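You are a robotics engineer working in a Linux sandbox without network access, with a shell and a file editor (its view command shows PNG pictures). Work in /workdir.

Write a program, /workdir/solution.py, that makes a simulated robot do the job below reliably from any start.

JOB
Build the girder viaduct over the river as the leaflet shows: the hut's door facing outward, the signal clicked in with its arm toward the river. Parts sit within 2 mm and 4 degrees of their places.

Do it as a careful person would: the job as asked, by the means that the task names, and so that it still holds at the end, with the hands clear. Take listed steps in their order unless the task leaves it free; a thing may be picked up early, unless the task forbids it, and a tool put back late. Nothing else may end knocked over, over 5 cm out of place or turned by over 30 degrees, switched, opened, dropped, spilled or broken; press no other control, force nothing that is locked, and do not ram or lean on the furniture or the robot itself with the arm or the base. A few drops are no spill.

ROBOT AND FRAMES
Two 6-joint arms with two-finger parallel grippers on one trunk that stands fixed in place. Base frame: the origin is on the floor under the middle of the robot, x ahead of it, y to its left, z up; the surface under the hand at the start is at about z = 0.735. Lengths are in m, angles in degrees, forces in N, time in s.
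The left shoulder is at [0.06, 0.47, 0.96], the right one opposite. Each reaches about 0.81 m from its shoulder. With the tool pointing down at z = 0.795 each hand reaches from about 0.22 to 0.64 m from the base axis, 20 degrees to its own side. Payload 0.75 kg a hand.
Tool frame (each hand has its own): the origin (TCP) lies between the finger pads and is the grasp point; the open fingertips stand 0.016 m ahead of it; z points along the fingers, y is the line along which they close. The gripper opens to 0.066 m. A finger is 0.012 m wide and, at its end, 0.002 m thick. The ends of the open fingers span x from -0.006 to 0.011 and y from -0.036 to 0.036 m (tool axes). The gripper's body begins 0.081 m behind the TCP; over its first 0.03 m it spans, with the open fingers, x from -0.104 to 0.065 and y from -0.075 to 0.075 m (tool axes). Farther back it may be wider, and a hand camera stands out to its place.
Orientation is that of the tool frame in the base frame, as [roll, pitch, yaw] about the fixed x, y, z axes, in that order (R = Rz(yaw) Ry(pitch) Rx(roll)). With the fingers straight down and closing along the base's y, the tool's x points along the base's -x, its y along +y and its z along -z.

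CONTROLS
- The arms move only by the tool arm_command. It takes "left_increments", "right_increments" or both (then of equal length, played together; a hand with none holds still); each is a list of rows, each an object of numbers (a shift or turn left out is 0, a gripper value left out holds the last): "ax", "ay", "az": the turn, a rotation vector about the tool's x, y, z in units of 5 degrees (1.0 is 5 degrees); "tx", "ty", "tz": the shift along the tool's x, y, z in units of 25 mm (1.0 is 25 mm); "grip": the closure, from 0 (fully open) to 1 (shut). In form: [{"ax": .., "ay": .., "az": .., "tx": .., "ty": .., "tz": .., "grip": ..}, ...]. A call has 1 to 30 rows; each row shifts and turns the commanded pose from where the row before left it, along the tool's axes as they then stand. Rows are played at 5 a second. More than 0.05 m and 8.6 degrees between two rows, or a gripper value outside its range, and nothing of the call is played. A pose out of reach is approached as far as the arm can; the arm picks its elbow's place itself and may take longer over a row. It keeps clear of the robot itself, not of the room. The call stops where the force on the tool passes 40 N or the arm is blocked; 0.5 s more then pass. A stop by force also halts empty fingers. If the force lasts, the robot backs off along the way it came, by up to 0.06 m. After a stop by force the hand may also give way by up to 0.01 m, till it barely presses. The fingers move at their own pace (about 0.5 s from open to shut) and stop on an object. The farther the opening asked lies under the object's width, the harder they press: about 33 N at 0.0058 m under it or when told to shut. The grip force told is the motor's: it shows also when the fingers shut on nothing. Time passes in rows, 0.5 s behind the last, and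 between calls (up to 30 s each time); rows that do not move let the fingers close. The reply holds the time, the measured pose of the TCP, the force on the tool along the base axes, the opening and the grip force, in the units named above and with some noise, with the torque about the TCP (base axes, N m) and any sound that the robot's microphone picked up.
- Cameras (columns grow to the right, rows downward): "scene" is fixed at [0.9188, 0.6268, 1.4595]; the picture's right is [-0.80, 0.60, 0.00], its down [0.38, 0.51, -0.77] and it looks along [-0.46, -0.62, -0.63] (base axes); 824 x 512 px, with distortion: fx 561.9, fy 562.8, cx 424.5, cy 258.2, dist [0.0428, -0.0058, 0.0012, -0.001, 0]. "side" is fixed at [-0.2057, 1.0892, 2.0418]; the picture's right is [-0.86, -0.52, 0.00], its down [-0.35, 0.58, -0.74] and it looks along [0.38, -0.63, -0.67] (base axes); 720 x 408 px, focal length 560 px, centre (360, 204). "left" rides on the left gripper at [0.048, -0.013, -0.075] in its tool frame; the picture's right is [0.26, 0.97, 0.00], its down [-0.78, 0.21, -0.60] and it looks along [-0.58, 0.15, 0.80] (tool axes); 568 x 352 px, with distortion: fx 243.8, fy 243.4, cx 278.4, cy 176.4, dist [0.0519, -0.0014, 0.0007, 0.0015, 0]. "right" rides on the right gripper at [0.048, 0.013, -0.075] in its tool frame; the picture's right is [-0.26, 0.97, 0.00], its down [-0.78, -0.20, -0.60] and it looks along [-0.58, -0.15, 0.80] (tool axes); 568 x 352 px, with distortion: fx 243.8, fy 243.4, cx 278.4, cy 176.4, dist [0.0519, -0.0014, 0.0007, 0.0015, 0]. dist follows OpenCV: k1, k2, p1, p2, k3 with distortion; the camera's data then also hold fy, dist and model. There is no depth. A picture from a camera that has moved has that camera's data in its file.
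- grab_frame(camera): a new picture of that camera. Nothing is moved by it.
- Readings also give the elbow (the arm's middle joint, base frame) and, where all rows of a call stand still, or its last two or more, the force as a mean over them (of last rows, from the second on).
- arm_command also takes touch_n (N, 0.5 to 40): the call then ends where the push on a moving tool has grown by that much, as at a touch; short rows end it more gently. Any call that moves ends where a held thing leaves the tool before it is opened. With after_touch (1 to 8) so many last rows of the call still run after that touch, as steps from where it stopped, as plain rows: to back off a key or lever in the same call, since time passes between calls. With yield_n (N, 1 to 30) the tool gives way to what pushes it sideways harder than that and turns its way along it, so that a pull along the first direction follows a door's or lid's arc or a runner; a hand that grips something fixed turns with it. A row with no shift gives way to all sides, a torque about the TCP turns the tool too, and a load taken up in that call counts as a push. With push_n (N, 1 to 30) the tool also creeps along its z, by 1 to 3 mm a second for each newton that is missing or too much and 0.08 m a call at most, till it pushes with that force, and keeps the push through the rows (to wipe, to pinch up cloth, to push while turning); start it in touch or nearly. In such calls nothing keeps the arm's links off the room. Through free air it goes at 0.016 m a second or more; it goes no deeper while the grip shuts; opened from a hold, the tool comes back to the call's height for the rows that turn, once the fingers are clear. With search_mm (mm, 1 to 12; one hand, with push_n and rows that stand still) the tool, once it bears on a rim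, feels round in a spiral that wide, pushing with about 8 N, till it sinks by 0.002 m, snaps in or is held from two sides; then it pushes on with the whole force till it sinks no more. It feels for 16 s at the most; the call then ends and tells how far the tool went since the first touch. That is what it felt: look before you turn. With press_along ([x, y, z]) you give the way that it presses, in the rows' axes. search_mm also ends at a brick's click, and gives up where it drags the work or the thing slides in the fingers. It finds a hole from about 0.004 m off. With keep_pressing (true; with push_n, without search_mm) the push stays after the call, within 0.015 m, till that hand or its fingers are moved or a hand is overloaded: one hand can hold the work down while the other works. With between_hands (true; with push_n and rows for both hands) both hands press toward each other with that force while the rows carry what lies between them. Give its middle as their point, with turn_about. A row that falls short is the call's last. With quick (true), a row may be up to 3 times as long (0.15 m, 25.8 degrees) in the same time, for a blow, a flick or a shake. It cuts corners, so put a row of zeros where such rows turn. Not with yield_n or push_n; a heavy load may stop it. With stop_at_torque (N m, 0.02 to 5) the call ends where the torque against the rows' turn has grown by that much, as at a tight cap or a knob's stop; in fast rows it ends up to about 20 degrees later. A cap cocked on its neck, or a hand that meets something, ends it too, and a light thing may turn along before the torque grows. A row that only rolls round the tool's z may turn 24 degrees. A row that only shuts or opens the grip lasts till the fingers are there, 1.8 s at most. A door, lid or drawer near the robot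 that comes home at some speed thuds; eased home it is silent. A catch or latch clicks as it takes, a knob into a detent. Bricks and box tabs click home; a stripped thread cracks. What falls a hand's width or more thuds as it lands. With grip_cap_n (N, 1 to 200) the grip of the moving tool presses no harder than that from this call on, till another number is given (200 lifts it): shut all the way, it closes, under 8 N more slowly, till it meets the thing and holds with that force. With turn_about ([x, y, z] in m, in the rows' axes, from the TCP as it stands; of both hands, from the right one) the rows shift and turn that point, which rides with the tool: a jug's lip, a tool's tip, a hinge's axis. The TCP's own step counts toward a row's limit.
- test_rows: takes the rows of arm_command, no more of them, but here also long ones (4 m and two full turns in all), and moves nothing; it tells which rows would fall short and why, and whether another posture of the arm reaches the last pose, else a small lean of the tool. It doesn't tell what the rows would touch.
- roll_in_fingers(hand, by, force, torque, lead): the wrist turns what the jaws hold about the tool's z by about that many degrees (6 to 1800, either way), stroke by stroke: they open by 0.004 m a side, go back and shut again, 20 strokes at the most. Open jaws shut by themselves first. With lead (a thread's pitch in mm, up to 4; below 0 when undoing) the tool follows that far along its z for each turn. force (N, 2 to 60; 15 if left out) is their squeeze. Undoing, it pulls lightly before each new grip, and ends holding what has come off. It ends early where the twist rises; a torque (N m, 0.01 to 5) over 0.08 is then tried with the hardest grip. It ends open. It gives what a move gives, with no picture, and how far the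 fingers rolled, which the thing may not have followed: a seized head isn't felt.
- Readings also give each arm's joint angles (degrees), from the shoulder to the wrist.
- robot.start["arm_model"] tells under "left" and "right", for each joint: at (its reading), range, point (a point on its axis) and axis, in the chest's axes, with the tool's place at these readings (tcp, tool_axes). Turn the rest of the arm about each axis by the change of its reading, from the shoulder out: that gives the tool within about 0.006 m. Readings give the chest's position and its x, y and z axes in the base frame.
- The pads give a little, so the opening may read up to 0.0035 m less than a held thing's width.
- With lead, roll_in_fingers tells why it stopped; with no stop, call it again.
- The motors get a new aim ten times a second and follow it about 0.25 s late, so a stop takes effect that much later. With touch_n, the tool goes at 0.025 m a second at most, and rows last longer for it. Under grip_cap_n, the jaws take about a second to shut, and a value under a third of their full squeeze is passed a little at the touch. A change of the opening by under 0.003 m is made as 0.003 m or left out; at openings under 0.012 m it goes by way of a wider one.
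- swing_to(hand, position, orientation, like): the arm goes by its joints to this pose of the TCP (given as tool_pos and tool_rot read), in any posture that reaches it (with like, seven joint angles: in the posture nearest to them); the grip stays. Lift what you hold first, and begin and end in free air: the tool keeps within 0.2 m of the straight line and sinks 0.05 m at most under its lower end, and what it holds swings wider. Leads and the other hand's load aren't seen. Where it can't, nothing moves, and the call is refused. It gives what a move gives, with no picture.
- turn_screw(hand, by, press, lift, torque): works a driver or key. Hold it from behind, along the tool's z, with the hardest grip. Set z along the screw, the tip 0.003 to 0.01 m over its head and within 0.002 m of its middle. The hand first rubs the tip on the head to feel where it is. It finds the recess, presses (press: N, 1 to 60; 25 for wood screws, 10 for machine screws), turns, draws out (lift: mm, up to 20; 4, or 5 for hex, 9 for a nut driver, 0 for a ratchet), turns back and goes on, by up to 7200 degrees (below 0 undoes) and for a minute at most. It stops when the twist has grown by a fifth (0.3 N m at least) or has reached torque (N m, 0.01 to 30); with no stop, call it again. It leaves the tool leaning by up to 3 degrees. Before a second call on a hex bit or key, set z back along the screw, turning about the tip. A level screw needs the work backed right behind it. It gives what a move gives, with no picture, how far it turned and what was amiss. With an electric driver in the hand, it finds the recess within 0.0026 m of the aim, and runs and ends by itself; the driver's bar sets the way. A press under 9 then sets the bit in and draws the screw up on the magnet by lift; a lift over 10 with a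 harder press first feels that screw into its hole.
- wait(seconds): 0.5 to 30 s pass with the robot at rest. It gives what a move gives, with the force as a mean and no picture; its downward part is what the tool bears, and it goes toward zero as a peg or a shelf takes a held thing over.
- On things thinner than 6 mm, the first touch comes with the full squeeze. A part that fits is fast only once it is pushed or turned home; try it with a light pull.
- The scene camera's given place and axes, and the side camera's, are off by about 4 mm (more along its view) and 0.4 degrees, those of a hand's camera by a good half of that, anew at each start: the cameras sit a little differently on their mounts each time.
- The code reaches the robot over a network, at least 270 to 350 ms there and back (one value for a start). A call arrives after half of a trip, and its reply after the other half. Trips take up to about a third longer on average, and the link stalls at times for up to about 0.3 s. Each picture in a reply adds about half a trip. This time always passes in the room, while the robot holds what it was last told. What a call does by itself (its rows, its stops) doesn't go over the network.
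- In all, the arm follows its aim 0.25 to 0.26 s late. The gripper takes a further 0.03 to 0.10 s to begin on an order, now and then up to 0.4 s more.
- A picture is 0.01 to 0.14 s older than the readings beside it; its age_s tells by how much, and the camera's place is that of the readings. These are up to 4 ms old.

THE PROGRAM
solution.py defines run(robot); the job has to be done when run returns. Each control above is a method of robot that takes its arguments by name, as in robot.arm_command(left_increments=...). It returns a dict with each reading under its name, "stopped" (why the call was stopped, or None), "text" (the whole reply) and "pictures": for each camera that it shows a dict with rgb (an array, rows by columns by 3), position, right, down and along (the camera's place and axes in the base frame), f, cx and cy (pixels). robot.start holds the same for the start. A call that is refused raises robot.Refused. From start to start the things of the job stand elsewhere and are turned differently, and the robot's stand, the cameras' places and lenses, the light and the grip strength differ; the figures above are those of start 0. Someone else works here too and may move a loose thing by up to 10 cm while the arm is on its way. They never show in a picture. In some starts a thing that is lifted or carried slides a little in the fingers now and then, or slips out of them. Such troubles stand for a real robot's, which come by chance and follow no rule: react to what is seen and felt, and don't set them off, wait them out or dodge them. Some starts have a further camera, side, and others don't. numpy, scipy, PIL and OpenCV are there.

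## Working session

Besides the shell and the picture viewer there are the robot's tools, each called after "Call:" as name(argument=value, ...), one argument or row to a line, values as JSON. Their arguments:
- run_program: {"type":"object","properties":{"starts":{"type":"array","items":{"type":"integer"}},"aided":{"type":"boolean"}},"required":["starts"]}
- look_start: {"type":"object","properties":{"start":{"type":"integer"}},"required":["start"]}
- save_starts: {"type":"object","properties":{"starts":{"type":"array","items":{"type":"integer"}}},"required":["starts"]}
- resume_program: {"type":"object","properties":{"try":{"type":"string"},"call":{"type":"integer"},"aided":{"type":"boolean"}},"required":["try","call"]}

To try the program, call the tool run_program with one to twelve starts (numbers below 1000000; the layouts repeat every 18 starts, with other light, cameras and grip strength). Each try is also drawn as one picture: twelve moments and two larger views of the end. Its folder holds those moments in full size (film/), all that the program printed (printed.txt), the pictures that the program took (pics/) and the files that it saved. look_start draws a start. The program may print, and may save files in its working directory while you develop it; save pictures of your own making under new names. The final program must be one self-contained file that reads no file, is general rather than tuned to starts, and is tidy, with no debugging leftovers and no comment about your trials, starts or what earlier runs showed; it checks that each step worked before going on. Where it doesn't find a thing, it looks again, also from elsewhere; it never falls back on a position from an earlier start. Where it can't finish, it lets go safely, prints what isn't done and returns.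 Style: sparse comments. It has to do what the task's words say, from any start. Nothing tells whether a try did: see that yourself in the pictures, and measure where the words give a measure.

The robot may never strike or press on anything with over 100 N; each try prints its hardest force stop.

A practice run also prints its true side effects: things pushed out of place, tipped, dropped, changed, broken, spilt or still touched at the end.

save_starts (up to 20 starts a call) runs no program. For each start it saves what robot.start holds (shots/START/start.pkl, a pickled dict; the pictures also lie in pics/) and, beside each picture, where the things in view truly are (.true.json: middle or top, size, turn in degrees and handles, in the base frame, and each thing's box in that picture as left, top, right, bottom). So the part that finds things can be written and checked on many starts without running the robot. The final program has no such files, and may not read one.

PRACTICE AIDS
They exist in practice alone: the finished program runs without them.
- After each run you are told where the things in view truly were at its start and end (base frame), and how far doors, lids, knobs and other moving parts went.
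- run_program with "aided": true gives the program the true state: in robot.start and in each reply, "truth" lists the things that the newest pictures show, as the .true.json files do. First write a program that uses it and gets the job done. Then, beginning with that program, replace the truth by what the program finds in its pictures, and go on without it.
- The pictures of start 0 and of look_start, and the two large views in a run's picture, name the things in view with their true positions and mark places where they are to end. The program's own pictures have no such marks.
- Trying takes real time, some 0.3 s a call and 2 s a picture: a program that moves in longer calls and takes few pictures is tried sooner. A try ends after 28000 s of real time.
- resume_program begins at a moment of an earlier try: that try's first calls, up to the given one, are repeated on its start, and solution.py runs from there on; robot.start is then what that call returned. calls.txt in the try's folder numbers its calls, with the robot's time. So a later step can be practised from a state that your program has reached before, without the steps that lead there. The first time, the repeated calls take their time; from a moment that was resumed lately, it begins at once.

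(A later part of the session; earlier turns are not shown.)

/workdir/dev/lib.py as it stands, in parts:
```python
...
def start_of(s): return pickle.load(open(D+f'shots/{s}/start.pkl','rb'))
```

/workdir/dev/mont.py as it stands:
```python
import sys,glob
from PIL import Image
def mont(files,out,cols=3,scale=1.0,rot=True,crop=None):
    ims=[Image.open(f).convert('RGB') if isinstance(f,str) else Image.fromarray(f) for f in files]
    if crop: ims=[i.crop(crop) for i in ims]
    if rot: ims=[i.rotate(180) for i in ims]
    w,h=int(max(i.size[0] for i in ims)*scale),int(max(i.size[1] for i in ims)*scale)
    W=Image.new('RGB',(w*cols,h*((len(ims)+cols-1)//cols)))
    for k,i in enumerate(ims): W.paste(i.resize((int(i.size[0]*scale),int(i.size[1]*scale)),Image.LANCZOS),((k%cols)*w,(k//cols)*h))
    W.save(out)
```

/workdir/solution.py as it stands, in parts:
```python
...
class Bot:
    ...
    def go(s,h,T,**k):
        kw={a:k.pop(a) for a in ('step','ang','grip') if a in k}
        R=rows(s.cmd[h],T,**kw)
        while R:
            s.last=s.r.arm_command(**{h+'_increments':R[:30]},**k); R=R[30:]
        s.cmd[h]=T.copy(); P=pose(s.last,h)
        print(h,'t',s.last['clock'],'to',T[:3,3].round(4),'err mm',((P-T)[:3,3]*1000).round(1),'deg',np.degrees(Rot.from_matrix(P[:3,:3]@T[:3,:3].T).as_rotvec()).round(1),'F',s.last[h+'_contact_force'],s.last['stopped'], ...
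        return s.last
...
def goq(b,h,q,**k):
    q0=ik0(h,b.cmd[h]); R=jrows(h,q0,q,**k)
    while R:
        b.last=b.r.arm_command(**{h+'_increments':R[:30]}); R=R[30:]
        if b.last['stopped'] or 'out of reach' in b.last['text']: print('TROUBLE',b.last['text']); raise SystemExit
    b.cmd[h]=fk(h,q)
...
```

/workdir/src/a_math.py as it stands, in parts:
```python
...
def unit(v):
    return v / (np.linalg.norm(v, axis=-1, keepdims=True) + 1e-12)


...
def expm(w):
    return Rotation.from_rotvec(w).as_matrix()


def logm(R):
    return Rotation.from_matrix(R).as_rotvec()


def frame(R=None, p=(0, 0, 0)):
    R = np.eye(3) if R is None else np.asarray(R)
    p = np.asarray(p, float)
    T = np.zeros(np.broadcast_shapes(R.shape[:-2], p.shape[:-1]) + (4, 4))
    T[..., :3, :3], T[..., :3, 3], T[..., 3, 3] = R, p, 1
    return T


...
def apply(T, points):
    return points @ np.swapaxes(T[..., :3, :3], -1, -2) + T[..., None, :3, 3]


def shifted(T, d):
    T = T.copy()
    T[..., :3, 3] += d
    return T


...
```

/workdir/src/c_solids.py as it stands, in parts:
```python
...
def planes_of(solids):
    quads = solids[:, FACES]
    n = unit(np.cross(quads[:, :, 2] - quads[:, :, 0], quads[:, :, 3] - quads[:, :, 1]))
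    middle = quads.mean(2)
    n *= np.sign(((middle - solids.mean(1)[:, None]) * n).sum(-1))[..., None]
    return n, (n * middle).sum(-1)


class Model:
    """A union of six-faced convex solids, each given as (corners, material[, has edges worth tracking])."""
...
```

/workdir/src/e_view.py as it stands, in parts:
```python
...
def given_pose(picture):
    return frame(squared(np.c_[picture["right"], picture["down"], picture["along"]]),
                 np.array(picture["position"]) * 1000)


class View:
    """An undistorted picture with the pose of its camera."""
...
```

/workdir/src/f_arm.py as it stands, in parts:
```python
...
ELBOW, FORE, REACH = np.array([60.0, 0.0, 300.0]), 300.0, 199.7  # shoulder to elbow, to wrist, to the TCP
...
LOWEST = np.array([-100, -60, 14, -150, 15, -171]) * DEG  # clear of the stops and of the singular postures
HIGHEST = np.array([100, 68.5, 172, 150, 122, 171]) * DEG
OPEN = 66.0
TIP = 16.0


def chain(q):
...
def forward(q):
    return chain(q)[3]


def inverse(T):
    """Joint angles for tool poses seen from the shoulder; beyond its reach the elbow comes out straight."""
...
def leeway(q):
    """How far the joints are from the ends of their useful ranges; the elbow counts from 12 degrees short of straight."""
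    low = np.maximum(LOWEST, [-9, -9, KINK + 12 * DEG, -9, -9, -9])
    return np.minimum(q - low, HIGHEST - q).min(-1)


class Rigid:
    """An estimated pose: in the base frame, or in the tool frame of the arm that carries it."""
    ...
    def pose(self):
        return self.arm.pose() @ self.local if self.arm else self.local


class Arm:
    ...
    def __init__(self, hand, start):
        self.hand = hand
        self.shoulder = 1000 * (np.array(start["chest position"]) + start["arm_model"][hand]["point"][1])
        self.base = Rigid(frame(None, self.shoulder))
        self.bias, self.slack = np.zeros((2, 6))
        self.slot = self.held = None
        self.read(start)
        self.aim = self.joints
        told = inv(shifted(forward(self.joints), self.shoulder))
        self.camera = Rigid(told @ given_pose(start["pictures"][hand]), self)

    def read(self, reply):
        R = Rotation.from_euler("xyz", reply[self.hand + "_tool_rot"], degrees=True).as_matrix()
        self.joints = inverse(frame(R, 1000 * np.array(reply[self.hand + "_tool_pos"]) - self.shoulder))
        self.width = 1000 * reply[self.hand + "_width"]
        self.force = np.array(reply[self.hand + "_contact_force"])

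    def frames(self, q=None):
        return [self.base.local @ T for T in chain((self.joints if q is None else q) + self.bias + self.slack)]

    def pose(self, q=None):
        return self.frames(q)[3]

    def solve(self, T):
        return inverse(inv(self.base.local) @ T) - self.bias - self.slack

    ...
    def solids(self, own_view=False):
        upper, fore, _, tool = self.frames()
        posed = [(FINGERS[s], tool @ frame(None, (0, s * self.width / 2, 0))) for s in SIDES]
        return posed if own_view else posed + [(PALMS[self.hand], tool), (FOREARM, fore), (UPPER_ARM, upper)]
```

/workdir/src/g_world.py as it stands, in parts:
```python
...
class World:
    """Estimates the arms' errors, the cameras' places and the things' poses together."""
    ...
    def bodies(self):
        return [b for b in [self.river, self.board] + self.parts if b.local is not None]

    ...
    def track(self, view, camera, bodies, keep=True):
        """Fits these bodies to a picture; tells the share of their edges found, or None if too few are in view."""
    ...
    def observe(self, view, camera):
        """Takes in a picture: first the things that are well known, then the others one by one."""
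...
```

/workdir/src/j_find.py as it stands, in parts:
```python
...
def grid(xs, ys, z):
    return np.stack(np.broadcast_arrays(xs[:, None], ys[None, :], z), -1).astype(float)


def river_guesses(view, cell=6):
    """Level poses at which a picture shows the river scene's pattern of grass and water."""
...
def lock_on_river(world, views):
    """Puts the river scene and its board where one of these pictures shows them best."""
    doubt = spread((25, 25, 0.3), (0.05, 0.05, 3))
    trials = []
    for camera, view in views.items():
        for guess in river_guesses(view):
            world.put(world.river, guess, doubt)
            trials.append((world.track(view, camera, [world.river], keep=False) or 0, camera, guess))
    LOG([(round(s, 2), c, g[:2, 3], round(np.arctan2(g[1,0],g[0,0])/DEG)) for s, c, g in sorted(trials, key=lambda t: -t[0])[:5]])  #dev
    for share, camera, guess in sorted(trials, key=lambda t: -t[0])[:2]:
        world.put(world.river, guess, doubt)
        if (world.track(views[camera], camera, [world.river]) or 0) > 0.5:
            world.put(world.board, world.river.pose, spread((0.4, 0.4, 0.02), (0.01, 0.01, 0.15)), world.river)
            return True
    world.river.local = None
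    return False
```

```bash
cd /workdir; python - <<'E'
p='src/j_find.py'; s=open(p).read()
s=s.replace('''        for guess in river_guesses(view):
            world.put(world.river, guess, doubt)
            trials.append((world.track(view, camera, [world.river], keep=False) or 0, camera, guess))
    LOG([(round(s, 2), c, g[:2, 3], round(np.arctan2(g[1,0],g[0,0])/DEG)) for s, c, g in sorted(trials, key=lambda t: -t[0])[:5]])  #dev
''','''        for rank, guess in enumerate(river_guesses(view)):
            world.put(world.river, guess, doubt)
            trials.append(((world.track(view, camera, [world.river], keep=False) or 0) - 0.04 * rank, camera, guess))
''').replace("or 0) > 0.5:","or 0) > 0.66:")
open(p,'w').write(s)
p='src/f_arm.py'; s=open(p).read()
s=s.replace('''TIP = 16.0
''','''TIP = 16.0
STICTION = np.array([0.15, 0.75, 0.3, 0.3, 0.3, 0.3]) * DEG  # how far a joint trails its command
''')
s=s.replace('''        self.read(start)
        self.aim = self.joints
''','''        self.read(start)
        self.aim = self.joints
        self.drag = np.zeros(6)  # the friction that each joint has taken up, from -1 to 1
''')
s=s.replace('''        R = Rotation.from_euler("xyz", reply[self.hand + "_tool_rot"], degrees=True).as_matrix()
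''','''        if self.hand in reply.get("pictures", ()) and self.slot:
            told = given_pose(reply["pictures"][self.hand]) @ inv(self.mount)
            self.joints = inverse(shifted(told, -self.shoulder))
        if self.hand + "_tool_rot" not in reply:
            return
        R = Rotation.from_euler("xyz", reply[self.hand + "_tool_rot"], degrees=True).as_matrix()
''')
s=s.replace('''        told = inv(shifted(forward(self.joints), self.shoulder))
        self.camera = Rigid(told @ given_pose(start["pictures"][hand]), self)
''','''        self.mount = inv(shifted(forward(self.joints), self.shoulder)) @ given_pose(start["pictures"][hand])
        self.camera = Rigid(self.mount, self)
''')
open(p,'w').write(s)
E
cat > src/h_space.py <<'E'


# ---------------------------------------------------------------- free space

CELL, CORNER, CELLS = 1.5, np.array([0.0, -900.0]), (732, 1200)
MARGINS = np.array([1.5, 3, 6, 12, 24, 48])
HEADROOM = np.array([0.8, 2, 5, 10, 20, 40])


def studs(solids, spacing):
    """Points on the faces of these solids, about so far apart."""
    points = []
    for v in solids:
        sizes = [np.linalg.norm(v[EDGES[k:k + 4, 0]] - v[EDGES[k:k + 4, 1]], axis=1).max() for k in (0, 4, 8)]
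        t = np.array(list(itertools.product(*(np.linspace(0, 1, int(size / spacing) + 2) for size in sizes))))
        t = t[(t % 1 == 0).any(1)]
        points.append(np.where(CORNERS, t[:, None], 1 - t[:, None]).prod(2) @ v)
    points = np.concatenate(points)
    return points[np.unique(np.round(points / (0.4 * spacing)), axis=0, return_index=True)[1]]


def depth_in(solids, points):
    """How deep each point lies in these solids; outside, at most minus its distance."""
    normals, offsets = planes_of(solids)
    flat = points.reshape(-1, 3)
    depth = np.full(len(flat), -1e9)
    for n, d in zip(normals, offsets):
        depth = np.maximum(depth, (d - flat @ n.T).min(1))
    return depth.reshape(points.shape[:-1])


FINGER_STUDS = {s: (studs(FINGERS[s].solids[:1], 5), studs(FINGERS[s].solids[1:], 11)) for s in SIDES}
PALM_STUDS = {hand: studs(PALMS[hand].solids, 17) for hand in HANDS}
PART_STUDS = {kind: studs(MODELS[kind].solids, 8) for kind in KIT}


def probe(hand, width, load=None):
    """Points of a gripper and of its load in the tool's frame, and the number of the margin that each needs."""
    groups = [(points + (0, s * width / 2, 0), level) for s in SIDES for level, points in enumerate(FINGER_STUDS[s])]
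    groups.append((PALM_STUDS[hand], 2))
    if load is not None:
        groups.append((apply(load[1], PART_STUDS[load[0]]), 0))
    return np.concatenate([g[0] for g in groups]), np.concatenate([np.full(len(g[0]), g[1]) for g in groups])


def stamp(height, model, T):
    normals = model.normals @ T[:3, :3].T
    for corners, n, d in zip(apply(T, model.solids), normals, model.offsets + normals @ T[:3, 3]):
        low = np.clip((corners.min(0)[:2] - CORNER) / CELL - 1, 0, CELLS).astype(int)
        high = np.clip((corners.max(0)[:2] - CORNER) / CELL + 2, 0, CELLS).astype(int)
        x, y = (CORNER[k] + CELL * (np.arange(low[k], high[k]) + 0.5) for k in (0, 1))
        up = np.where(np.abs(n[:, 2]) < 1e-3, 1e-3, n[:, 2])
        d = d + 0.5 * (1 - np.abs(up))
        z = ((d[:, None] - n[:, :1] * x)[:, :, None] - (n[:, 1:2] * y)[:, None]) / up[:, None, None]
        top = np.minimum(z[up > 0].min(0), corners[:, 2].max())
        patch = height[low[0]:high[0], low[1]:high[1]]
        np.maximum(patch, np.where(top >= z[up < 0].max(0), top, 0), out=patch)


class Terrain:
    """The height of all that is on the table, widened by each of the margins."""

    def __init__(self, ground, posed):
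        height = ground.copy()
        for model, T in posed:
            stamp(height, model, T)
        self.bare, layers = height, []
        for grow in np.diff(np.r_[0, MARGINS]) / CELL:
            shape = (cv2.MORPH_ELLIPSE, (int(2 * grow) + 1,) * 2) if grow < 5 else (cv2.MORPH_RECT, (int(1.8 * grow) | 1,) * 2)
            layers.append(cv2.dilate(layers[-1] if layers else height, cv2.getStructuringElement(*shape)))
        self.layers = np.array(layers)

    @staticmethod
    def cells(points):
        return tuple(np.clip((points[..., k] - CORNER[k]) / CELL, 0, CELLS[k] - 1).astype(int) for k in (0, 1))

    def room(self, poses, points, levels):
        """How far these points could sink at each pose before one of them comes within its margin of something."""
        levels = np.minimum(levels, len(MARGINS) - 1)
        points = apply(np.float32(poses), np.float32(points))
        return (points[..., 2] - HEADROOM[levels] - self.layers[(levels, *self.cells(points))]).min(-1)
E
cat > src/i_rig.py <<'E'


# ---------------------------------------------------------------- moving and looking

ROW = ("tx", "ty", "tz", "ax", "ay", "az")
PARKED = np.array([0, -25, 100, 0, 80, 0]) * DEG


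class Trouble(Exception):
    """A step could not be done as planned."""


def eased(count):
    return (1 - np.cos(np.pi * np.arange(1, count + 1) / count)) / 2


def pace(a, b):
    """Rows needed between two postures at a moderate speed."""
    T = forward(a + (b - a) * np.linspace(0, 1, 5)[:, None])
    length = np.linalg.norm(np.diff(T[:, :3, 3], axis=0), axis=1).max()
    angle = np.linalg.norm(logm(np.swapaxes(T[:-1, :3, :3], 1, 2) @ T[1:, :3, :3]), axis=1).max()
    return int(max(4 * length / 18, 4 * angle / (4 * DEG), np.abs(b - a).max() / (6 * DEG))) + 2


def joined(postures):
    return np.concatenate([a + (b - a) * eased(pace(a, b))[:, None] for a, b in zip(postures, postures[1:])])


class Rig:
    """Drives the arms and takes the pictures, keeping the world's estimate up to date."""

    def __init__(self, robot):
        self.robot, self.world = robot, World(robot.start)
        self.arms = self.world.arms
        self.clutter = np.full(CELLS, TABLE, np.float32)
        self.clutter[:int(170 / CELL)] = 850  # the robot's own stand

    def other(self, arm):
        return self.arms[HANDS[arm.hand == "left"]]

    def terrain(self, without=(), extra=()):
        posed = [(b.model, b.pose) for b in self.world.bodies() if not b.arm and b not in without]
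        if self.world.board.local is not None:
            posed.append((MODELS["leaflet"], self.world.board.pose))
        return Terrain(self.clutter, posed + list(extra))

    def take_in(self, reply):
        before = {arm: arm.joints for arm in self.arms.values()}
        self.world.read(reply)
        for arm, joints in before.items():
            arm.drag = np.clip(arm.drag - (arm.joints - joints) / STICTION, -1, 1)

    def command(self, arm, aims, grip=None, **options):
        """Plays these joint aims, one to a row; tells why that ended early, if it did."""
        for first in range(0, len(aims), 30):
            poses = forward(np.r_[[arm.aim], aims[first:first + 30]])
            rows = [dict(zip(ROW, np.r_[D[:3, 3] / 25, logm(D[:3, :3]) / (5 * DEG)].tolist()))
                    for D in inv(poses[:-1]) @ poses[1:]]
            if grip is not None:
                rows[0]["grip"] = float(np.clip(1 - grip / OPEN, 0, 1))
            reply = self.reply = self.robot.arm_command(**{arm.hand + "_increments": rows}, **options)
            drag = arm.drag
            self.take_in(reply)
            arm.aim, arm.drag = aims[first:first + 30][-1], drag
            why = reply["stopped"] or ("out of reach" if "out of reach" in reply["text"] else None)
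            if why:
                LOG("STOP", arm.hand, reply["text"])  #dev
                arm.aim, arm.drag = arm.joints, np.zeros(6)
                return why
        return None

    def follow(self, arm, postures, **options):
        """Moves through these postures, making up for the friction of each joint that turns back."""
        lag, drag, aims = arm.aim - arm.joints - STICTION * arm.drag, arm.drag, []
        for step, q in zip(np.diff(np.r_[[arm.joints], postures], axis=0), postures):
            drag = np.clip(drag + np.clip(step / (0.03 * DEG), -1, 1), -1, 1)
            aims.append(q + lag + STICTION * drag)
        arm.drag = drag
        why = self.command(arm, np.array(aims), **options)
        REC("follow", arm.hand, postures[-1], arm.joints, arm.aim, arm.drag)  #dev
        return why

    def blocked(self, arm, postures, terrain, shape, extra):
        """For each posture, whether the arm comes nearer to something than the margins, raised by extra, allow."""
        _, fore, _, tool = arm.frames(postures)
        extra = np.broadcast_to(extra, len(postures))[:, None]
        bad = terrain.room(tool, shape[0], shape[1] + extra) < 0
        axis = np.linspace(0, FORE, 6)[:, None] * (1, 0, 0)
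        bad |= terrain.room(fore, axis, np.full(6, 5)) < 0
        theirs = np.concatenate([apply(T, model.solids) for model, T in self.other(arm).solids()])
        mine = np.concatenate([apply(tool, shape[0][::5]), apply(fore, axis)], 1)
        near = ((mine > theirs.min((0, 1)) - 70) & (mine < theirs.max((0, 1)) + 70)).all(2)
        slack = np.full(near.shape, -1e9)
        slack[near] = depth_in(theirs, mine[near])
        slack[:, -6:] += 35
        return bad | (slack.max(1) > -12 - 6 * extra[:, 0])

    def route(self, arm, goal, terrain):
        """The postures of a short way to the goal that keeps well clear of things, and more closely near its ends."""
        shape = probe(arm.hand, arm.width, arm.held and (arm.held.kind, arm.held.local))
        ends = arm.pose(np.array([arm.joints, goal]))

        def clear(a, b, most):
            q = a + (b - a) * np.linspace(0, 1, 3 * pace(a, b))[:, None]
            away = np.linalg.norm(arm.pose(q)[:, None, :3, 3] - ends[:, :3, 3], axis=2).min(1)
            extra = np.minimum(np.searchsorted((14, 30, 55), away), most)
            return not self.blocked(arm, q[away > 5], terrain, shape, extra[away > 5]).any()

        def exits(q, T, most):
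            inward = unit((arm.base.local[:3, 3] - T[:3, 3]) * (1, 1, 0))
            moves = [h * UP + d * inward - b * T[:3, 2] for h in (0, 25, 55, 100, 160, 240)
                     for d, b in ((0, 0), (0, 45), (70, 0), (160, 0))][1:]
            postures = np.clip(arm.solve(np.array([shifted(T, m) for m in moves])), LOWEST, HIGHEST)
            return [q] + [p for p in postures if clear(q, p, most)]

        for most in (3, 2, 1, 0):
            if clear(arm.joints, goal, most):
                return [arm.joints, goal]
            pairs = list(itertools.product(exits(arm.joints, ends[0], most), exits(goal, ends[1], most)))
            ways = np.array([(arm.joints, a, b, goal) for a, b in pairs])
            lengths = np.linalg.norm(np.diff(arm.pose(ways)[..., :3, 3], axis=1), axis=2).sum(1)
            for way in ways[np.argsort(lengths)]:
                if clear(way[1], way[2], most):
                    return [q for k, q in enumerate(way) if k == 0 or (q != way[k - 1]).any()]
        raise Trouble("no free way for the %s arm" % arm.hand)

    def travel(self, arm, goal, terrain=None, **options):
        why = self.follow(arm, joined(self.route(arm, goal, terrain or self.terrain())), **options)
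        if why:
            raise Trouble("the %s arm stopped on its way: %s" % (arm.hand, why))

    def park(self, arm):
        if np.abs(arm.joints - PARKED).max() > 8 * DEG:
            self.travel(arm, PARKED)

    def picture(self, camera):
        reply = self.robot.grab_frame(camera=camera)
        self.take_in(reply)
        return View(reply["pictures"][camera])

    def look(self, camera):
        view = self.picture(camera)
        view.camera, view.share = camera, self.world.observe(view, camera)
        view.arms = [solid for hand, arm in self.arms.items() for solid in arm.solids(hand == camera)]
        return view

    def viewpoints(self, arm, focus, distance, elevations, terrain, extra=3):
        """Free postures in which the hand's camera has the focus in the half of its picture that the fingers leave clear."""
        turn, dip, spin = np.array(list(itertools.product(range(0, 360, 20), elevations, range(0, 360, 30)))).T * DEG
        R = rot(2, turn) @ rot(1, np.pi / 2 + dip) @ rot(2, spin)
        q = arm.solve(frame(R @ rot(0, -15 * DEG), focus - distance * R[:, :, 2]) @ inv(arm.camera.local))
        q = q[(leeway(q) > 4 * DEG) & (np.abs(q[:, 3]) < 100 * DEG)]
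        return q[~self.blocked(arm, q, terrain, probe(arm.hand, arm.width), extra)] if len(q) else q

    def sightlines(self, arm, postures, points):
        """For each posture and point: pixels to the millimetre, zero if out of sight, and the direction of the look."""
        cameras = arm.pose(postures) @ arm.camera.local
        local = apply(inv(cameras), points)
        x, y = np.moveaxis(local[..., :2] / np.maximum(local[..., 2:], 1), -1, 0)
        shown = (np.abs(x) < 1) & (np.abs(y) < 0.62) & ((y < -0.08) | (np.abs(x) > 0.62))
        lines = points - cameras[:, None, :3, 3]
        return shown * 244 / np.linalg.norm(lines, axis=2), unit(lines)
E
cat > src/m_main.py <<'E'


def survey(rig, points, count):
    """Pictures from above that show these points from several sides."""
    terrain = rig.terrain()
    terrain.layers = np.maximum(terrain.layers, MAT + 125)
    options = []
    for arm in rig.arms.values():
        spots = points[rig.world.rng.permutation(len(points))[:24]]
        q = np.concatenate([rig.viewpoints(arm, spot, 275 / np.sin(dip * DEG), [dip], terrain) for spot in spots for dip in (55, 75)])
        q = q[rig.world.rng.permutation(len(q))[:700]]
        sharp, lines = rig.sightlines(arm, q, points)
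        options += [(arm, *option) for option in zip(q, np.minimum(sharp / 0.75, 1) ** 2, lines)]
    sharp, lines = (np.array([option[k] for option in options], np.float32) for k in (2, 3))
    need, chosen = np.ones_like(sharp), []
    for _ in range(count):
        k = np.argmax((sharp * need).sum(1))
        chosen.append(options[k][:2])
        alike = np.exp(((lines * lines[k]).sum(2) - 1) / 0.15)
        need *= 1 - sharp[k] * (0.55 + 0.42 * alike)
    views = []
    for arm in rig.arms.values():
        todo = [q for owner, q in chosen if owner is arm]
        if todo:
            rig.park(rig.other(arm))
        while todo:
            k = np.argmin([np.abs(q - arm.joints).sum() for q in todo])
            rig.travel(arm, todo.pop(k), terrain)
            views.append(rig.look(arm.hand))
            LOG(arm.hand, arm.joints / DEG, views[-1].share)  #dev
    return views


def run(robot):
    rig = Rig(robot)
    world = rig.world
    views = {camera: View(picture) for camera, picture in robot.start["pictures"].items()}
    for hand in HANDS:
        world.track(views[hand], hand, world.jaws[hand])
    lock_on_river(world, views)
    for camera, view in views.items():
        world.observe(view, camera)
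    points = apply(world.river.pose, grid(np.arange(-490, 491, 28), np.arange(-230, 181, 28), 0).reshape(-1, 3))
    local = apply(inv(world.river.pose), points)
    points = points[(local[:, 1] < 116) | (np.abs(local[:, 0]) > 210)]
    views = survey(rig, points, 14)
    for arm in rig.arms.values():
        rig.park(arm)
    views.append(rig.look("scene"))
    DUMP("survey", (world, views))  #dev
E
cat > dev/build.py <<'E'
import glob,sys,re
final='final' in sys.argv
src=''.join(open(f).read() for f in sorted(glob.glob('/workdir/src/*.py')))
if final:
    src=''.join(l for l in src.splitlines(True) if not l.rstrip().endswith('#dev'))
else:
    src+=open('/workdir/dev/hooks.py').read()
    for a in sys.argv[1:]: src+='\n'+open(a).read()
    src+='\nrun=wrapped(run)\n'
open('/workdir/solution.py','w').write(src); compile(src,'solution.py','exec'); print(len(src.splitlines()),'lines')
E
cat > dev/hooks.py <<'E'

import pickle, time, traceback, io, copy
np.set_printoptions(suppress=True, precision=2, linewidth=200)
TAPE, RECS, T0 = [], [], [time.time(), 0.0]
def deg(d): return np.r_[d[:3], d[3:] / DEG]
def LOG(*a):
    with open("log.txt", "a") as f:
        print("%4d %5.0f %4.0f" % (len(TAPE), T0[1], time.time() - T0[0]), *[round(float(x), 2) if isinstance(x, (float, np.floating)) else x for x in a], file=f)
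def REC(*a): RECS.append(copy.deepcopy(a))
class Pk(pickle.Pickler):
    def persistent_id(self, o):
        if isinstance(o, Model):
            for k, m in list(MODELS.items()) + [(("F", s), m) for s, m in FINGERS.items()] + [(("P", s), m) for s, m in PALMS.items()] + [(("U", 0), UPPER_ARM), (("L", 0), FOREARM)]:
                if m is o: return ("model", k)
        if isinstance(o, type) and globals().get(o.__name__) is o and o.__module__ == Model.__module__: return ("class", o.__name__)
        if isinstance(o, Proxy): return ("none", 0)
    def reducer_override(self, o):
        if isinstance(o, View):
            d = dict(o.__dict__, distances=None, maps={}); d["rgb"] = o.rgb.astype(np.float16)
            return (object.__new__, (View,), d)
        return NotImplemented
def DUMP(name, o):
    with open(name + ".pkl", "wb") as f: Pk(f).dump(o)
class Proxy:
    def __init__(s, robot): s._r = robot; s.start = robot.start; s.Refused = robot.Refused
    def __getattr__(s, name):
        f = getattr(s._r, name)
        def call(**k):
            r = f(**k); TAPE.append((name, k, r)); T0[1] = r.get("clock", T0[1]); return r
        return call
def wrapped(inner):
    def run(robot):
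        T0[0] = time.time(); TAPE.clear(); RECS.clear()
        try: inner(Proxy(robot))
        except Exception:
            LOG(traceback.format_exc()); print(traceback.format_exc()[-1500:])
        finally:
            LOG("end"); pickle.dump((robot.start, TAPE), open("tape.pkl", "wb")); pickle.dump(RECS, open("recs.pkl", "wb"))
    return run
E
cat >> dev/lib.py <<'E'
def REC(*a): pass
def DUMP(*a): pass
class Unpk(pickle.Unpickler):
    def persistent_load(self,p):
        if p[0]=='none': return None
        if p[0]=='class': return globals()[p[1]]
        k=p[1]
        return MODELS[k] if isinstance(k,str) else {'F':FINGERS,'P':PALMS,'U':[UPPER_ARM],'L':[FOREARM]}[k[0]][k[1]]
def load(f):
    return Unpk(open(f,'rb')).load()
def thaw(views):
    for v in views: v.rgb=v.rgb.astype(np.float32)
    return views
E
cat > /tmp/t3.py <<'E'
exec(open('/workdir/dev/lib.py').read())
class Fake:
    def __init__(s,st): s.start=st; s.T={h:frame(Rotation.from_euler('xyz',st[h+'_tool_rot'],degrees=True).as_matrix(),1000*np.array(st[h+'_tool_pos'])) for h in HANDS}; s.n=0
    def arm_command(s,**k):
        for h in HANDS:
            for r in k.get(h+'_increments',[]):
                t=25*np.array([r[a] for a in ROW[:3]]); w=5*DEG*np.array([r[a] for a in ROW[3:]]); assert np.linalg.norm(t)<50 and np.linalg.norm(w)<8.6*DEG,(t,w/DEG)
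                s.T[h]=s.T[h]@frame(expm(w),t); s.n+=1
        r=dict(s.start,stopped=None,text='',pictures={})
        for h in HANDS: r[h+'_tool_pos']=s.T[h][:3,3]/1000; r[h+'_tool_rot']=Rotation.from_matrix(s.T[h][:3,:3]).as_euler('xyz',degrees=True)
        return r
def fl(self,c):
    v=View(self.robot.start['pictures'][c]); v.share=0
    if c in HANDS: print('  cam',self.arms[c].camera.pose[:3,3],self.arms[c].camera.pose[:3,2],self.robot.n)
    return v
Rig.look=fl
print([len(x) for x in probe('left',66)],{k:len(v) for k,v in PART_STUDS.items()},forward(PARKED))
t=time.time(); run(Fake(start_of(0))); print(time.time()-t)
E
python /tmp/t3.py
```

```text
[886, 886] {'tall pier': 334, 'low pier': 302, 'abutment': 436, 'long girder': 175, 'short girder': 126, 'long deck': 564, 'short deck': 386, 'hut': 151, 'signal': 96} [[ -0.91   0.     0.42 301.77]
 [  0.     1.     0.     0.  ]
 [ -0.42   0.    -0.91 193.91]
 [  0.     0.     0.     1.  ]]
  cam [ 475.25  311.07 1023.41] [ 0.59 -0.5  -0.63] 28
left [-20.71  23.31  76.95  -4.89  68.88  41.53] 0
  cam [ 274.17  279.3  1019.02] [ 0.72 -0.26 -0.64] 40
left [-38.95  -5.39 116.91   5.87  58.5   -0.96] 0
  cam [ 393.23  572.07 1019.79] [-0.16 -0.6  -0.78] 96
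left [  31.25   -6.39  129.42  -49.26   59.91 -117.53] 0
  cam [ 503.39  492.19 1011.44] [ 0.02 -0.49 -0.87] 106
left [  11.24    7.84  119.32  -67.85   37.79 -101.78] 0
  cam [ 666.45  176.42 1017.71] [-0.21 -0.15 -0.97] 128
left [ -24.24   52.65   35.78  -10.13   64.68 -164.04] 0
  cam [ 515.2   294.3  1030.27] [ 0.16 -0.5  -0.85] 169
left [ -9.06  49.42  45.48 -45.53 107.18  -5.68] 0
  cam [ 449.05    4.56 1006.76] [ 0.19  0.35 -0.92] 230
left [-61.45  55.68  41.68  54.79  87.8  127.34] 0
  cam [ 389.86 -428.02 1011.39] [ 0.48  0.36 -0.8 ] 299
right [-10.89  14.26 106.51  47.88  76.64 -12.07] 0
  cam [ 475.99 -408.76 1022.16] [ 0.34  0.33 -0.88] 318
right [  7.3   28.73  73.41  10.13  88.73 -34.21] 0
  cam [ 608.32 -514.17 1018.8 ] [-0.38  0.67 -0.64] 343
right [  -5.27   41.43   48.5    19.12   97.7  -133.43] 0
  cam [ 523.14 -151.41 1030.93] [ 0.01 -0.12 -0.99] 369
right [  39.12   25.02   86.33  -25.9    44.1  -143.49] 0
  cam [ 219.3  -141.81 1019.87] [ 0.31 -0.25 -0.92] 391
right [ 83.18   6.93 125.   -54.18  68.3  -84.15] 0
  cam [ 643.11 -513.03 1007.68] [ 0.02  0.5  -0.86] 501
right [-12.47  31.3   83.88  61.48  41.95 130.29] 0
  cam [ 674.51 -339.27 1018.99] [-0.14  0.48 -0.87] 513
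right [  3.52  39.04  67.97  56.9   49.34 134.94] 0
4.869539022445679
```

```bash
cd /workdir; python dev/build.py
```

```text
1283 lines
```

Call:
run_program(
  starts=[0],
)

```text
start 0: the program ran to its end; ended at 121 s after 35 calls; force stops 0; side effects: none; picture: runs/009_start0/film.png
truly, at the start (base frame, m): tall pier middle [0.505, 0.389, 0.748], turned -85.0 degrees; low pier middle [0.608, 0.317, 0.772], turned 1.0 degrees; abutment middle [0.635, -0.29, 0.78], turned 90.0 degrees; abutment middle [0.572, -0.402, 0.78], turned 165.0 degrees; long girder middle [0.445, -0.05, 0.757], turned -90.0 degrees; short girder middle [0.402, 0.051, 0.757], turned -76.0 degrees; short girder middle [0.419, -0.155, 0.757], turned -84.0 degrees; long girder middle [0.493, -0.05, 0.757], turned -90.0 degrees; short girder middle [0.502, 0.238, 0.757], turned 71.0 degrees; short girder middle [0.721, -0.335, 0.757], turned -67.0 degrees; long track deck middle [0.442, 0.243, 0.75], turned -90.0 degrees; short track deck middle [0.472, -0.328, 0.75], turned -90.0 degrees; short track deck middle [0.444, -0.412, 0.75], turned -179.0 degrees; brick hut middle [0.726, 0.212, 0.765], turned -17.0 degrees; semaphore signal middle [0.54, 0.198, 0.798], turned -90.0 degrees; river scene middle [0.605, -0.05, 0.766], turned -90.0 degrees
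truly, at the end (base frame, m): tall pier middle [0.505, 0.389, 0.748], turned -85.0 degrees; low pier middle [0.608, 0.317, 0.772], turned 1.0 degrees; abutment middle [0.635, -0.29, 0.78], turned 90.0 degrees; abutment middle [0.572, -0.402, 0.78], turned 165.0 degrees; long girder middle [0.445, -0.05, 0.757], turned -90.0 degrees; short girder middle [0.402, 0.051, 0.757], turned -76.0 degrees; short girder middle [0.419, -0.155, 0.757], turned -84.0 degrees; long girder middle [0.493, -0.05, 0.757], turned -90.0 degrees; short girder middle [0.502, 0.238, 0.757], turned 71.0 degrees; short girder middle [0.721, -0.335, 0.757], turned -67.0 degrees; long track deck middle [0.442, 0.243, 0.75], turned -90.0 degrees; short track deck middle [0.472, -0.328, 0.75], turned -90.0 degrees; short track deck middle [0.444, -0.412, 0.75], turned -179.0 degrees; brick hut middle [0.726, 0.212, 0.765], turned -17.0 degrees; semaphore signal middle [0.54, 0.198, 0.798], turned -90.0 degrees; green club t-shirt middle [0.533, -0.58, 0.765], its own corners (two of the hem, then the upper outer ends) [[0.456, -0.559, 0.737], [0.522, -0.609, 0.74], [0.521, -0.666, 0.736], [0.478, -0.491, 0.736]], the middle of its top edge [0.632, -0.605, 0.744], 18% lying open
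Traceback (most recent call last):
  File "solution.py", line 1276, in run
    try: inner(Proxy(robot))
         ~~~~~^^^^^^^^^^^^^^
  File "solution.py", line 1238, in run
    views = survey(rig, points, 14)
  File "solution.py", line 1220, in survey
    rig.travel(arm, todo.pop(k), terrain)
    ~~~~~~~~~~^^^^^^^^^^^^^^^^^^^^^^^^^^^
  File "solution.py", line 1112, in travel
    raise Trouble("the %s arm stopped on its way: %s" % (arm.hand, why))
<run_path>.Trouble: the right arm stopped on its way: out of reach
```

```bash
cd /workdir; cat runs/009_start0/log.txt | head -30; cat > /tmp/t4.py <<'E'
exec(open('/workdir/dev/lib.py').read())
R=pickle.load(open(sys.argv[1]+'/recs.pkl','rb'))
for _,h,q,j,aim,drag in R: print(h,q/DEG,'err',(j-q)/DEG,'lag',(aim-j)/DEG,drag,(forward(j)-forward(q))[:3,3])
E
python /tmp/t4.py runs/009_start0
```

```text
   3     9    9 left [-45.84  10.77  98.15  -3.81  54.68 -30.03] 0.71
   5    15   12 left [ -8.6    7.24 103.35   1.23  52.89  78.64] 0.72
   8    24   16 left [-42.34  39.12  62.57  30.1   58.2  157.03] 0.75
  10    29   19 left [ -7.41  42.14  47.74 -19.57  89.06 160.88] 0.71
  14    48   27 left [  -4.05   43.6    59.    -50.47   69.7  -113.46] 0.69
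  16    52   30 left [  -9.58   -3.76  132.15  -77.38   22.02 -106.2 ] 0.71
  20    69   38 right [10.14 20.03 91.   38.66 62.5   2.77] 0.77
  22    73   40 right [  5.3   41.39  59.96  23.88 109.95   5.78] 0.66
  24    77   43 right [21.58 43.12 61.04 54.74 89.56 20.65] 0.72
  26    84   46 right [-12.34  28.23  71.72  20.94  76.38 -85.23] 0.74
  28    91   50 right [   8.73   31.3    75.74    1.57   41.87 -155.37] 0.75
  30    94   51 right [  21.18   50.49   37.1     7.1    73.93 -145.11] 0.72
  32   100   55 right [ 58.85   8.65 122.19 -75.07  35.67 -99.2 ] 0.72
  35   121   63 STOP right clock: 121.2
left_tool_pos: [0.3583, 0.4834, 1.1584]
left_tool_rot: [179.3, 26.3, -177.1]
left_contact_force: [0.4, 0.3, 0.0]
left_torque: [-0.03, -0.01, 0.01]
left_width: 0.066
left_grip_force: 0.0
left_joint angles: [-1.7, -26.1, 0.0, 100.3, -1.3, 79.6, 1.2]
left_elbow: [-0.0179, 0.4681, 1.256]
right_tool_pos: [0.284, -0.4535, 0.9394]
right_tool_rot: [-171.4, -45.4, 8.4]
right_contact_force: [5.4, -1.6, 0.4]
right_torque: [0.01, -0.07, -0.07]
right_width: 0.066
right_grip_force: 0.0
right_joint angles: [-20.5, -45.7, 0.0, 162.2, 51.3, 37.2, 112.5]
right_elbow: [-0.102, -0.409, 1.212]
right [  0. -25. 100.   0.  80.   0.] err [-0.32 -0.44  0.24  0.17 -0.3  -0.59] lag [ 0.17 -0.31  0.06 -0.47 -0.    0.29] [-1. -1.  1. -1. -1. -1.] [-0.97 -1.1   1.19]
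left [-45.9   10.73  98.14  -3.19  54.78 -30.37] err [ 0.    0.02  0.01 -0.54 -0.12  0.22] lag [ 0.15 -0.77  0.29  0.24 -0.1   0.08] [ 1. -1.  1. -1. -1.  1.] [-0.8  -1.35  0.02]
left [ -8.87   7.13 102.96   1.47  53.3   77.86] err [ 0.29  0.1   0.32 -0.42 -0.33  0.93] lag [-0.14 -0.89 -0.03  1.26  0.2  -0.85] [ 1. -1.  1.  1. -1.  1.] [-0.42  1.11 -2.33]
left [-42.22  38.78  63.29  29.39  57.31 157.82] err [-0.19  0.14 -0.3   0.75  0.69 -0.98] lag [-0.22  0.47 -0.33  0.51  0.11  0.28] [-1.  1. -1.  1.  1.  1.] [-0.08  0.8   0.88]
left [ -7.4   41.69  47.82 -18.86  89.09 160.51] err [-0.03  0.33  0.11 -0.71 -0.1   0.54] lag [ 0.04  0.13 -0.44  0.66  0.21 -0.25] [ 1.  1. -1. -1.  1.  1.] [-0.42 -2.62 -2.92]
left [  -4.03   43.26   59.03  -50.47   69.87 -113.36] err [ 0.03  0.12  0.39 -0.06 -0.24  0.08] lag [ 0.    0.01 -0.23  0.72 -0.15 -0.76] [ 1.  1.  1. -1. -1. -1.] [-0.44  0.45 -3.37]
left [  -9.53   -3.15  132.07  -75.47   21.72 -108.29] err [-0.02 -0.68  0.21 -2.04  0.45  2.24] lag [-0.22 -0.81 -0.02  2.69 -0.67 -2.4 ] [-1. -1.  1. -1. -1.  1.] [-0.44 -2.17  5.64]
left [  0. -25. 100.   0.  80.   0.] err [ 1.64 -0.77  0.81  1.27 -0.62 -1.37] lag [-1.56 -0.11 -1.3   1.89  0.55 -0.88] [ 1. -1. -1.  1.  1.  1.] [-2.37 12.9  -0.31]
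right [ 9.81 19.03 91.44 38.82 61.85  1.61] err [ 0.34  1.08 -0.46 -0.23  0.58  1.06] lag [ 0.13  0.1  -0.08  0.31 -0.58 -0.22] [ 1.  1. -1.  1. -1.  1.] [-1.2   2.66 -6.93]
right [  5.37  41.4   60.03  24.03 109.89   5.98] err [-0.07 -0.04  0.12 -0.16 -0.2  -0.26] lag [-0.09  0.22 -0.21 -0.13  0.15  0.04] [-1.  1. -1. -1.  1.  1.] [ 0.32 -0.9  -0.65]
right [21.52 42.75 61.41 54.7  89.6  20.05] err [ 0.05  0.47 -0.57 -0.12  0.07  0.59] lag [ 0.16 -0.24  0.97  0.59 -0.52 -0.56] [ 1.  1.  1.  1. -1.  1.] [ 1.16  0.67 -1.83]
right [-12.16  28.25  71.48  20.27  76.33 -84.05] err [-0.18  0.16  0.02  0.58  0.08 -1.17] lag [ 0.05 -1.81  0.94 -0.59 -0.6   0.01] [-1. -1.  1. -1. -1. -1.] [ 0.03  0.23 -0.9 ]
right [   8.51   31.85   75.14    1.95   41.76 -155.47] err [ 0.25 -0.37  0.32 -0.49  0.23  0.14] lag [ 0.08  0.06  0.63 -0.19 -0.82 -0.12] [ 1.  1.  1. -1. -1. -1.] [-2.12  1.23  1.23]
right [  21.1    49.86   37.83    6.95   73.45 -145.74] err [ 0.07  0.81 -1.06  0.07  0.59  0.59] lag [ 0.05 -0.57  1.09  0.23 -0.82 -0.11] [ 1.  1. -1.  1.  1.  1.] [ 0.39  1.33 -2.82]
right [ 59.02   9.58 121.37 -75.08  36.4  -98.77] err [-0.14 -0.72  0.62 -0.02 -0.64 -0.42] lag [ 0.19 -1.17  0.74 -0.35 -0.66  0.31] [ 1. -1.  1. -1. -1.  1.] [-1.57 -1.4   1.44]
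right [-28.12 -49.71 165.48  61.83  37.8  132.12] err [  7.5    3.98  -3.17 -10.49  -0.59 -19.72] lag [0. 0. 0. 0. 0. 0.] [0. 0. 0. 0. 0. 0.] [-0.69 14.21 -9.18]
```

```bash
cd /workdir; sed -n 31,40p runs/009_start0/log.txt | cut -c1-400; python - <<'E'
import pickle
st=pickle.load(open('shots/0/start.pkl','rb'))
print(st['arm_model']['right']['range'])
E
```

```text
right hand out of reach, approached as far as the arm can: row 29 (row 29: the arm would meet the robot's body; short by 0.002 m and 3.0 degrees)
right joints allow a turn about the tool's z of: [0.0, -280.0]
chest position: [-0.0, -0.0, 0.9599]
chest axes: [[1.0, 0.0, 0.0], [0.0, 1.0, 0.0], [0.0, 0.0, 1.0]]
  35   121   63 Traceback (most recent call last):
  File "solution.py", line 1276, in run
    try: inner(Proxy(robot))
         ~~~~~^^^^^^^^^^^^^^
  File "solution.py", line 1238, in run
    views = survey(rig, points, 14)
[[-175.0, 175.0], [-104.0, 70.0], [0.0, 0.0], [2.0, 178.0], [-175.0, 175.0], [-105.0, 126.0], [-175.0, 175.0]]
```

```bash
cd /workdir; python - <<'E'
p='src/f_arm.py'; s=open(p).read()
s=s.replace("HIGHEST = np.array([100, 68.5, 172, 150, 122, 171]) * DEG","HIGHEST = np.array([100, 68.5, 152, 150, 122, 171]) * DEG")
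s=s.replace('''STICTION = np.array([0.15, 0.75, 0.3, 0.3, 0.3, 0.3]) * DEG  # how far a joint trails its command
''','''STICTION = np.array([0.15, 0.7, 0.3, 0.3, 0.3, 0.3]) * DEG  # how far a joint trails its command
SAG = np.array([0, -0.35, 0, 0, 0, 0]) * DEG
''')
open(p,'w').write(s)
p='src/i_rig.py'; s=open(p).read()
s=s.replace('''  # the robot's own stand
''','''  # the robot's own stand
        for arm in self.arms.values():
            stamp(self.clutter, COLUMN, frame(None, arm.shoulder))
''')
s=s.replace('''        lag, drag, aims = arm.aim - arm.joints - STICTION * arm.drag, arm.drag, []
''','''        drag, aims = arm.drag, []
        arm.aim = arm.joints + SAG + STICTION * drag
''').replace("aims.append(q + lag + STICTION * drag)","aims.append(q + SAG + STICTION * drag)")
s=s.replace("arm.aim, arm.drag = arm.joints, np.zeros(6)","arm.aim, arm.drag = arm.joints, -SAG / STICTION")
open(p,'w').write(s)
p='src/d_parts.py'; s=open(p).read()
s+='COLUMN = Model([(box(150, 150, (-130, 40)), "finger", False)])\n'
open(p,'w').write(s)
E
python dev/build.py
```

```text
1288 lines
```

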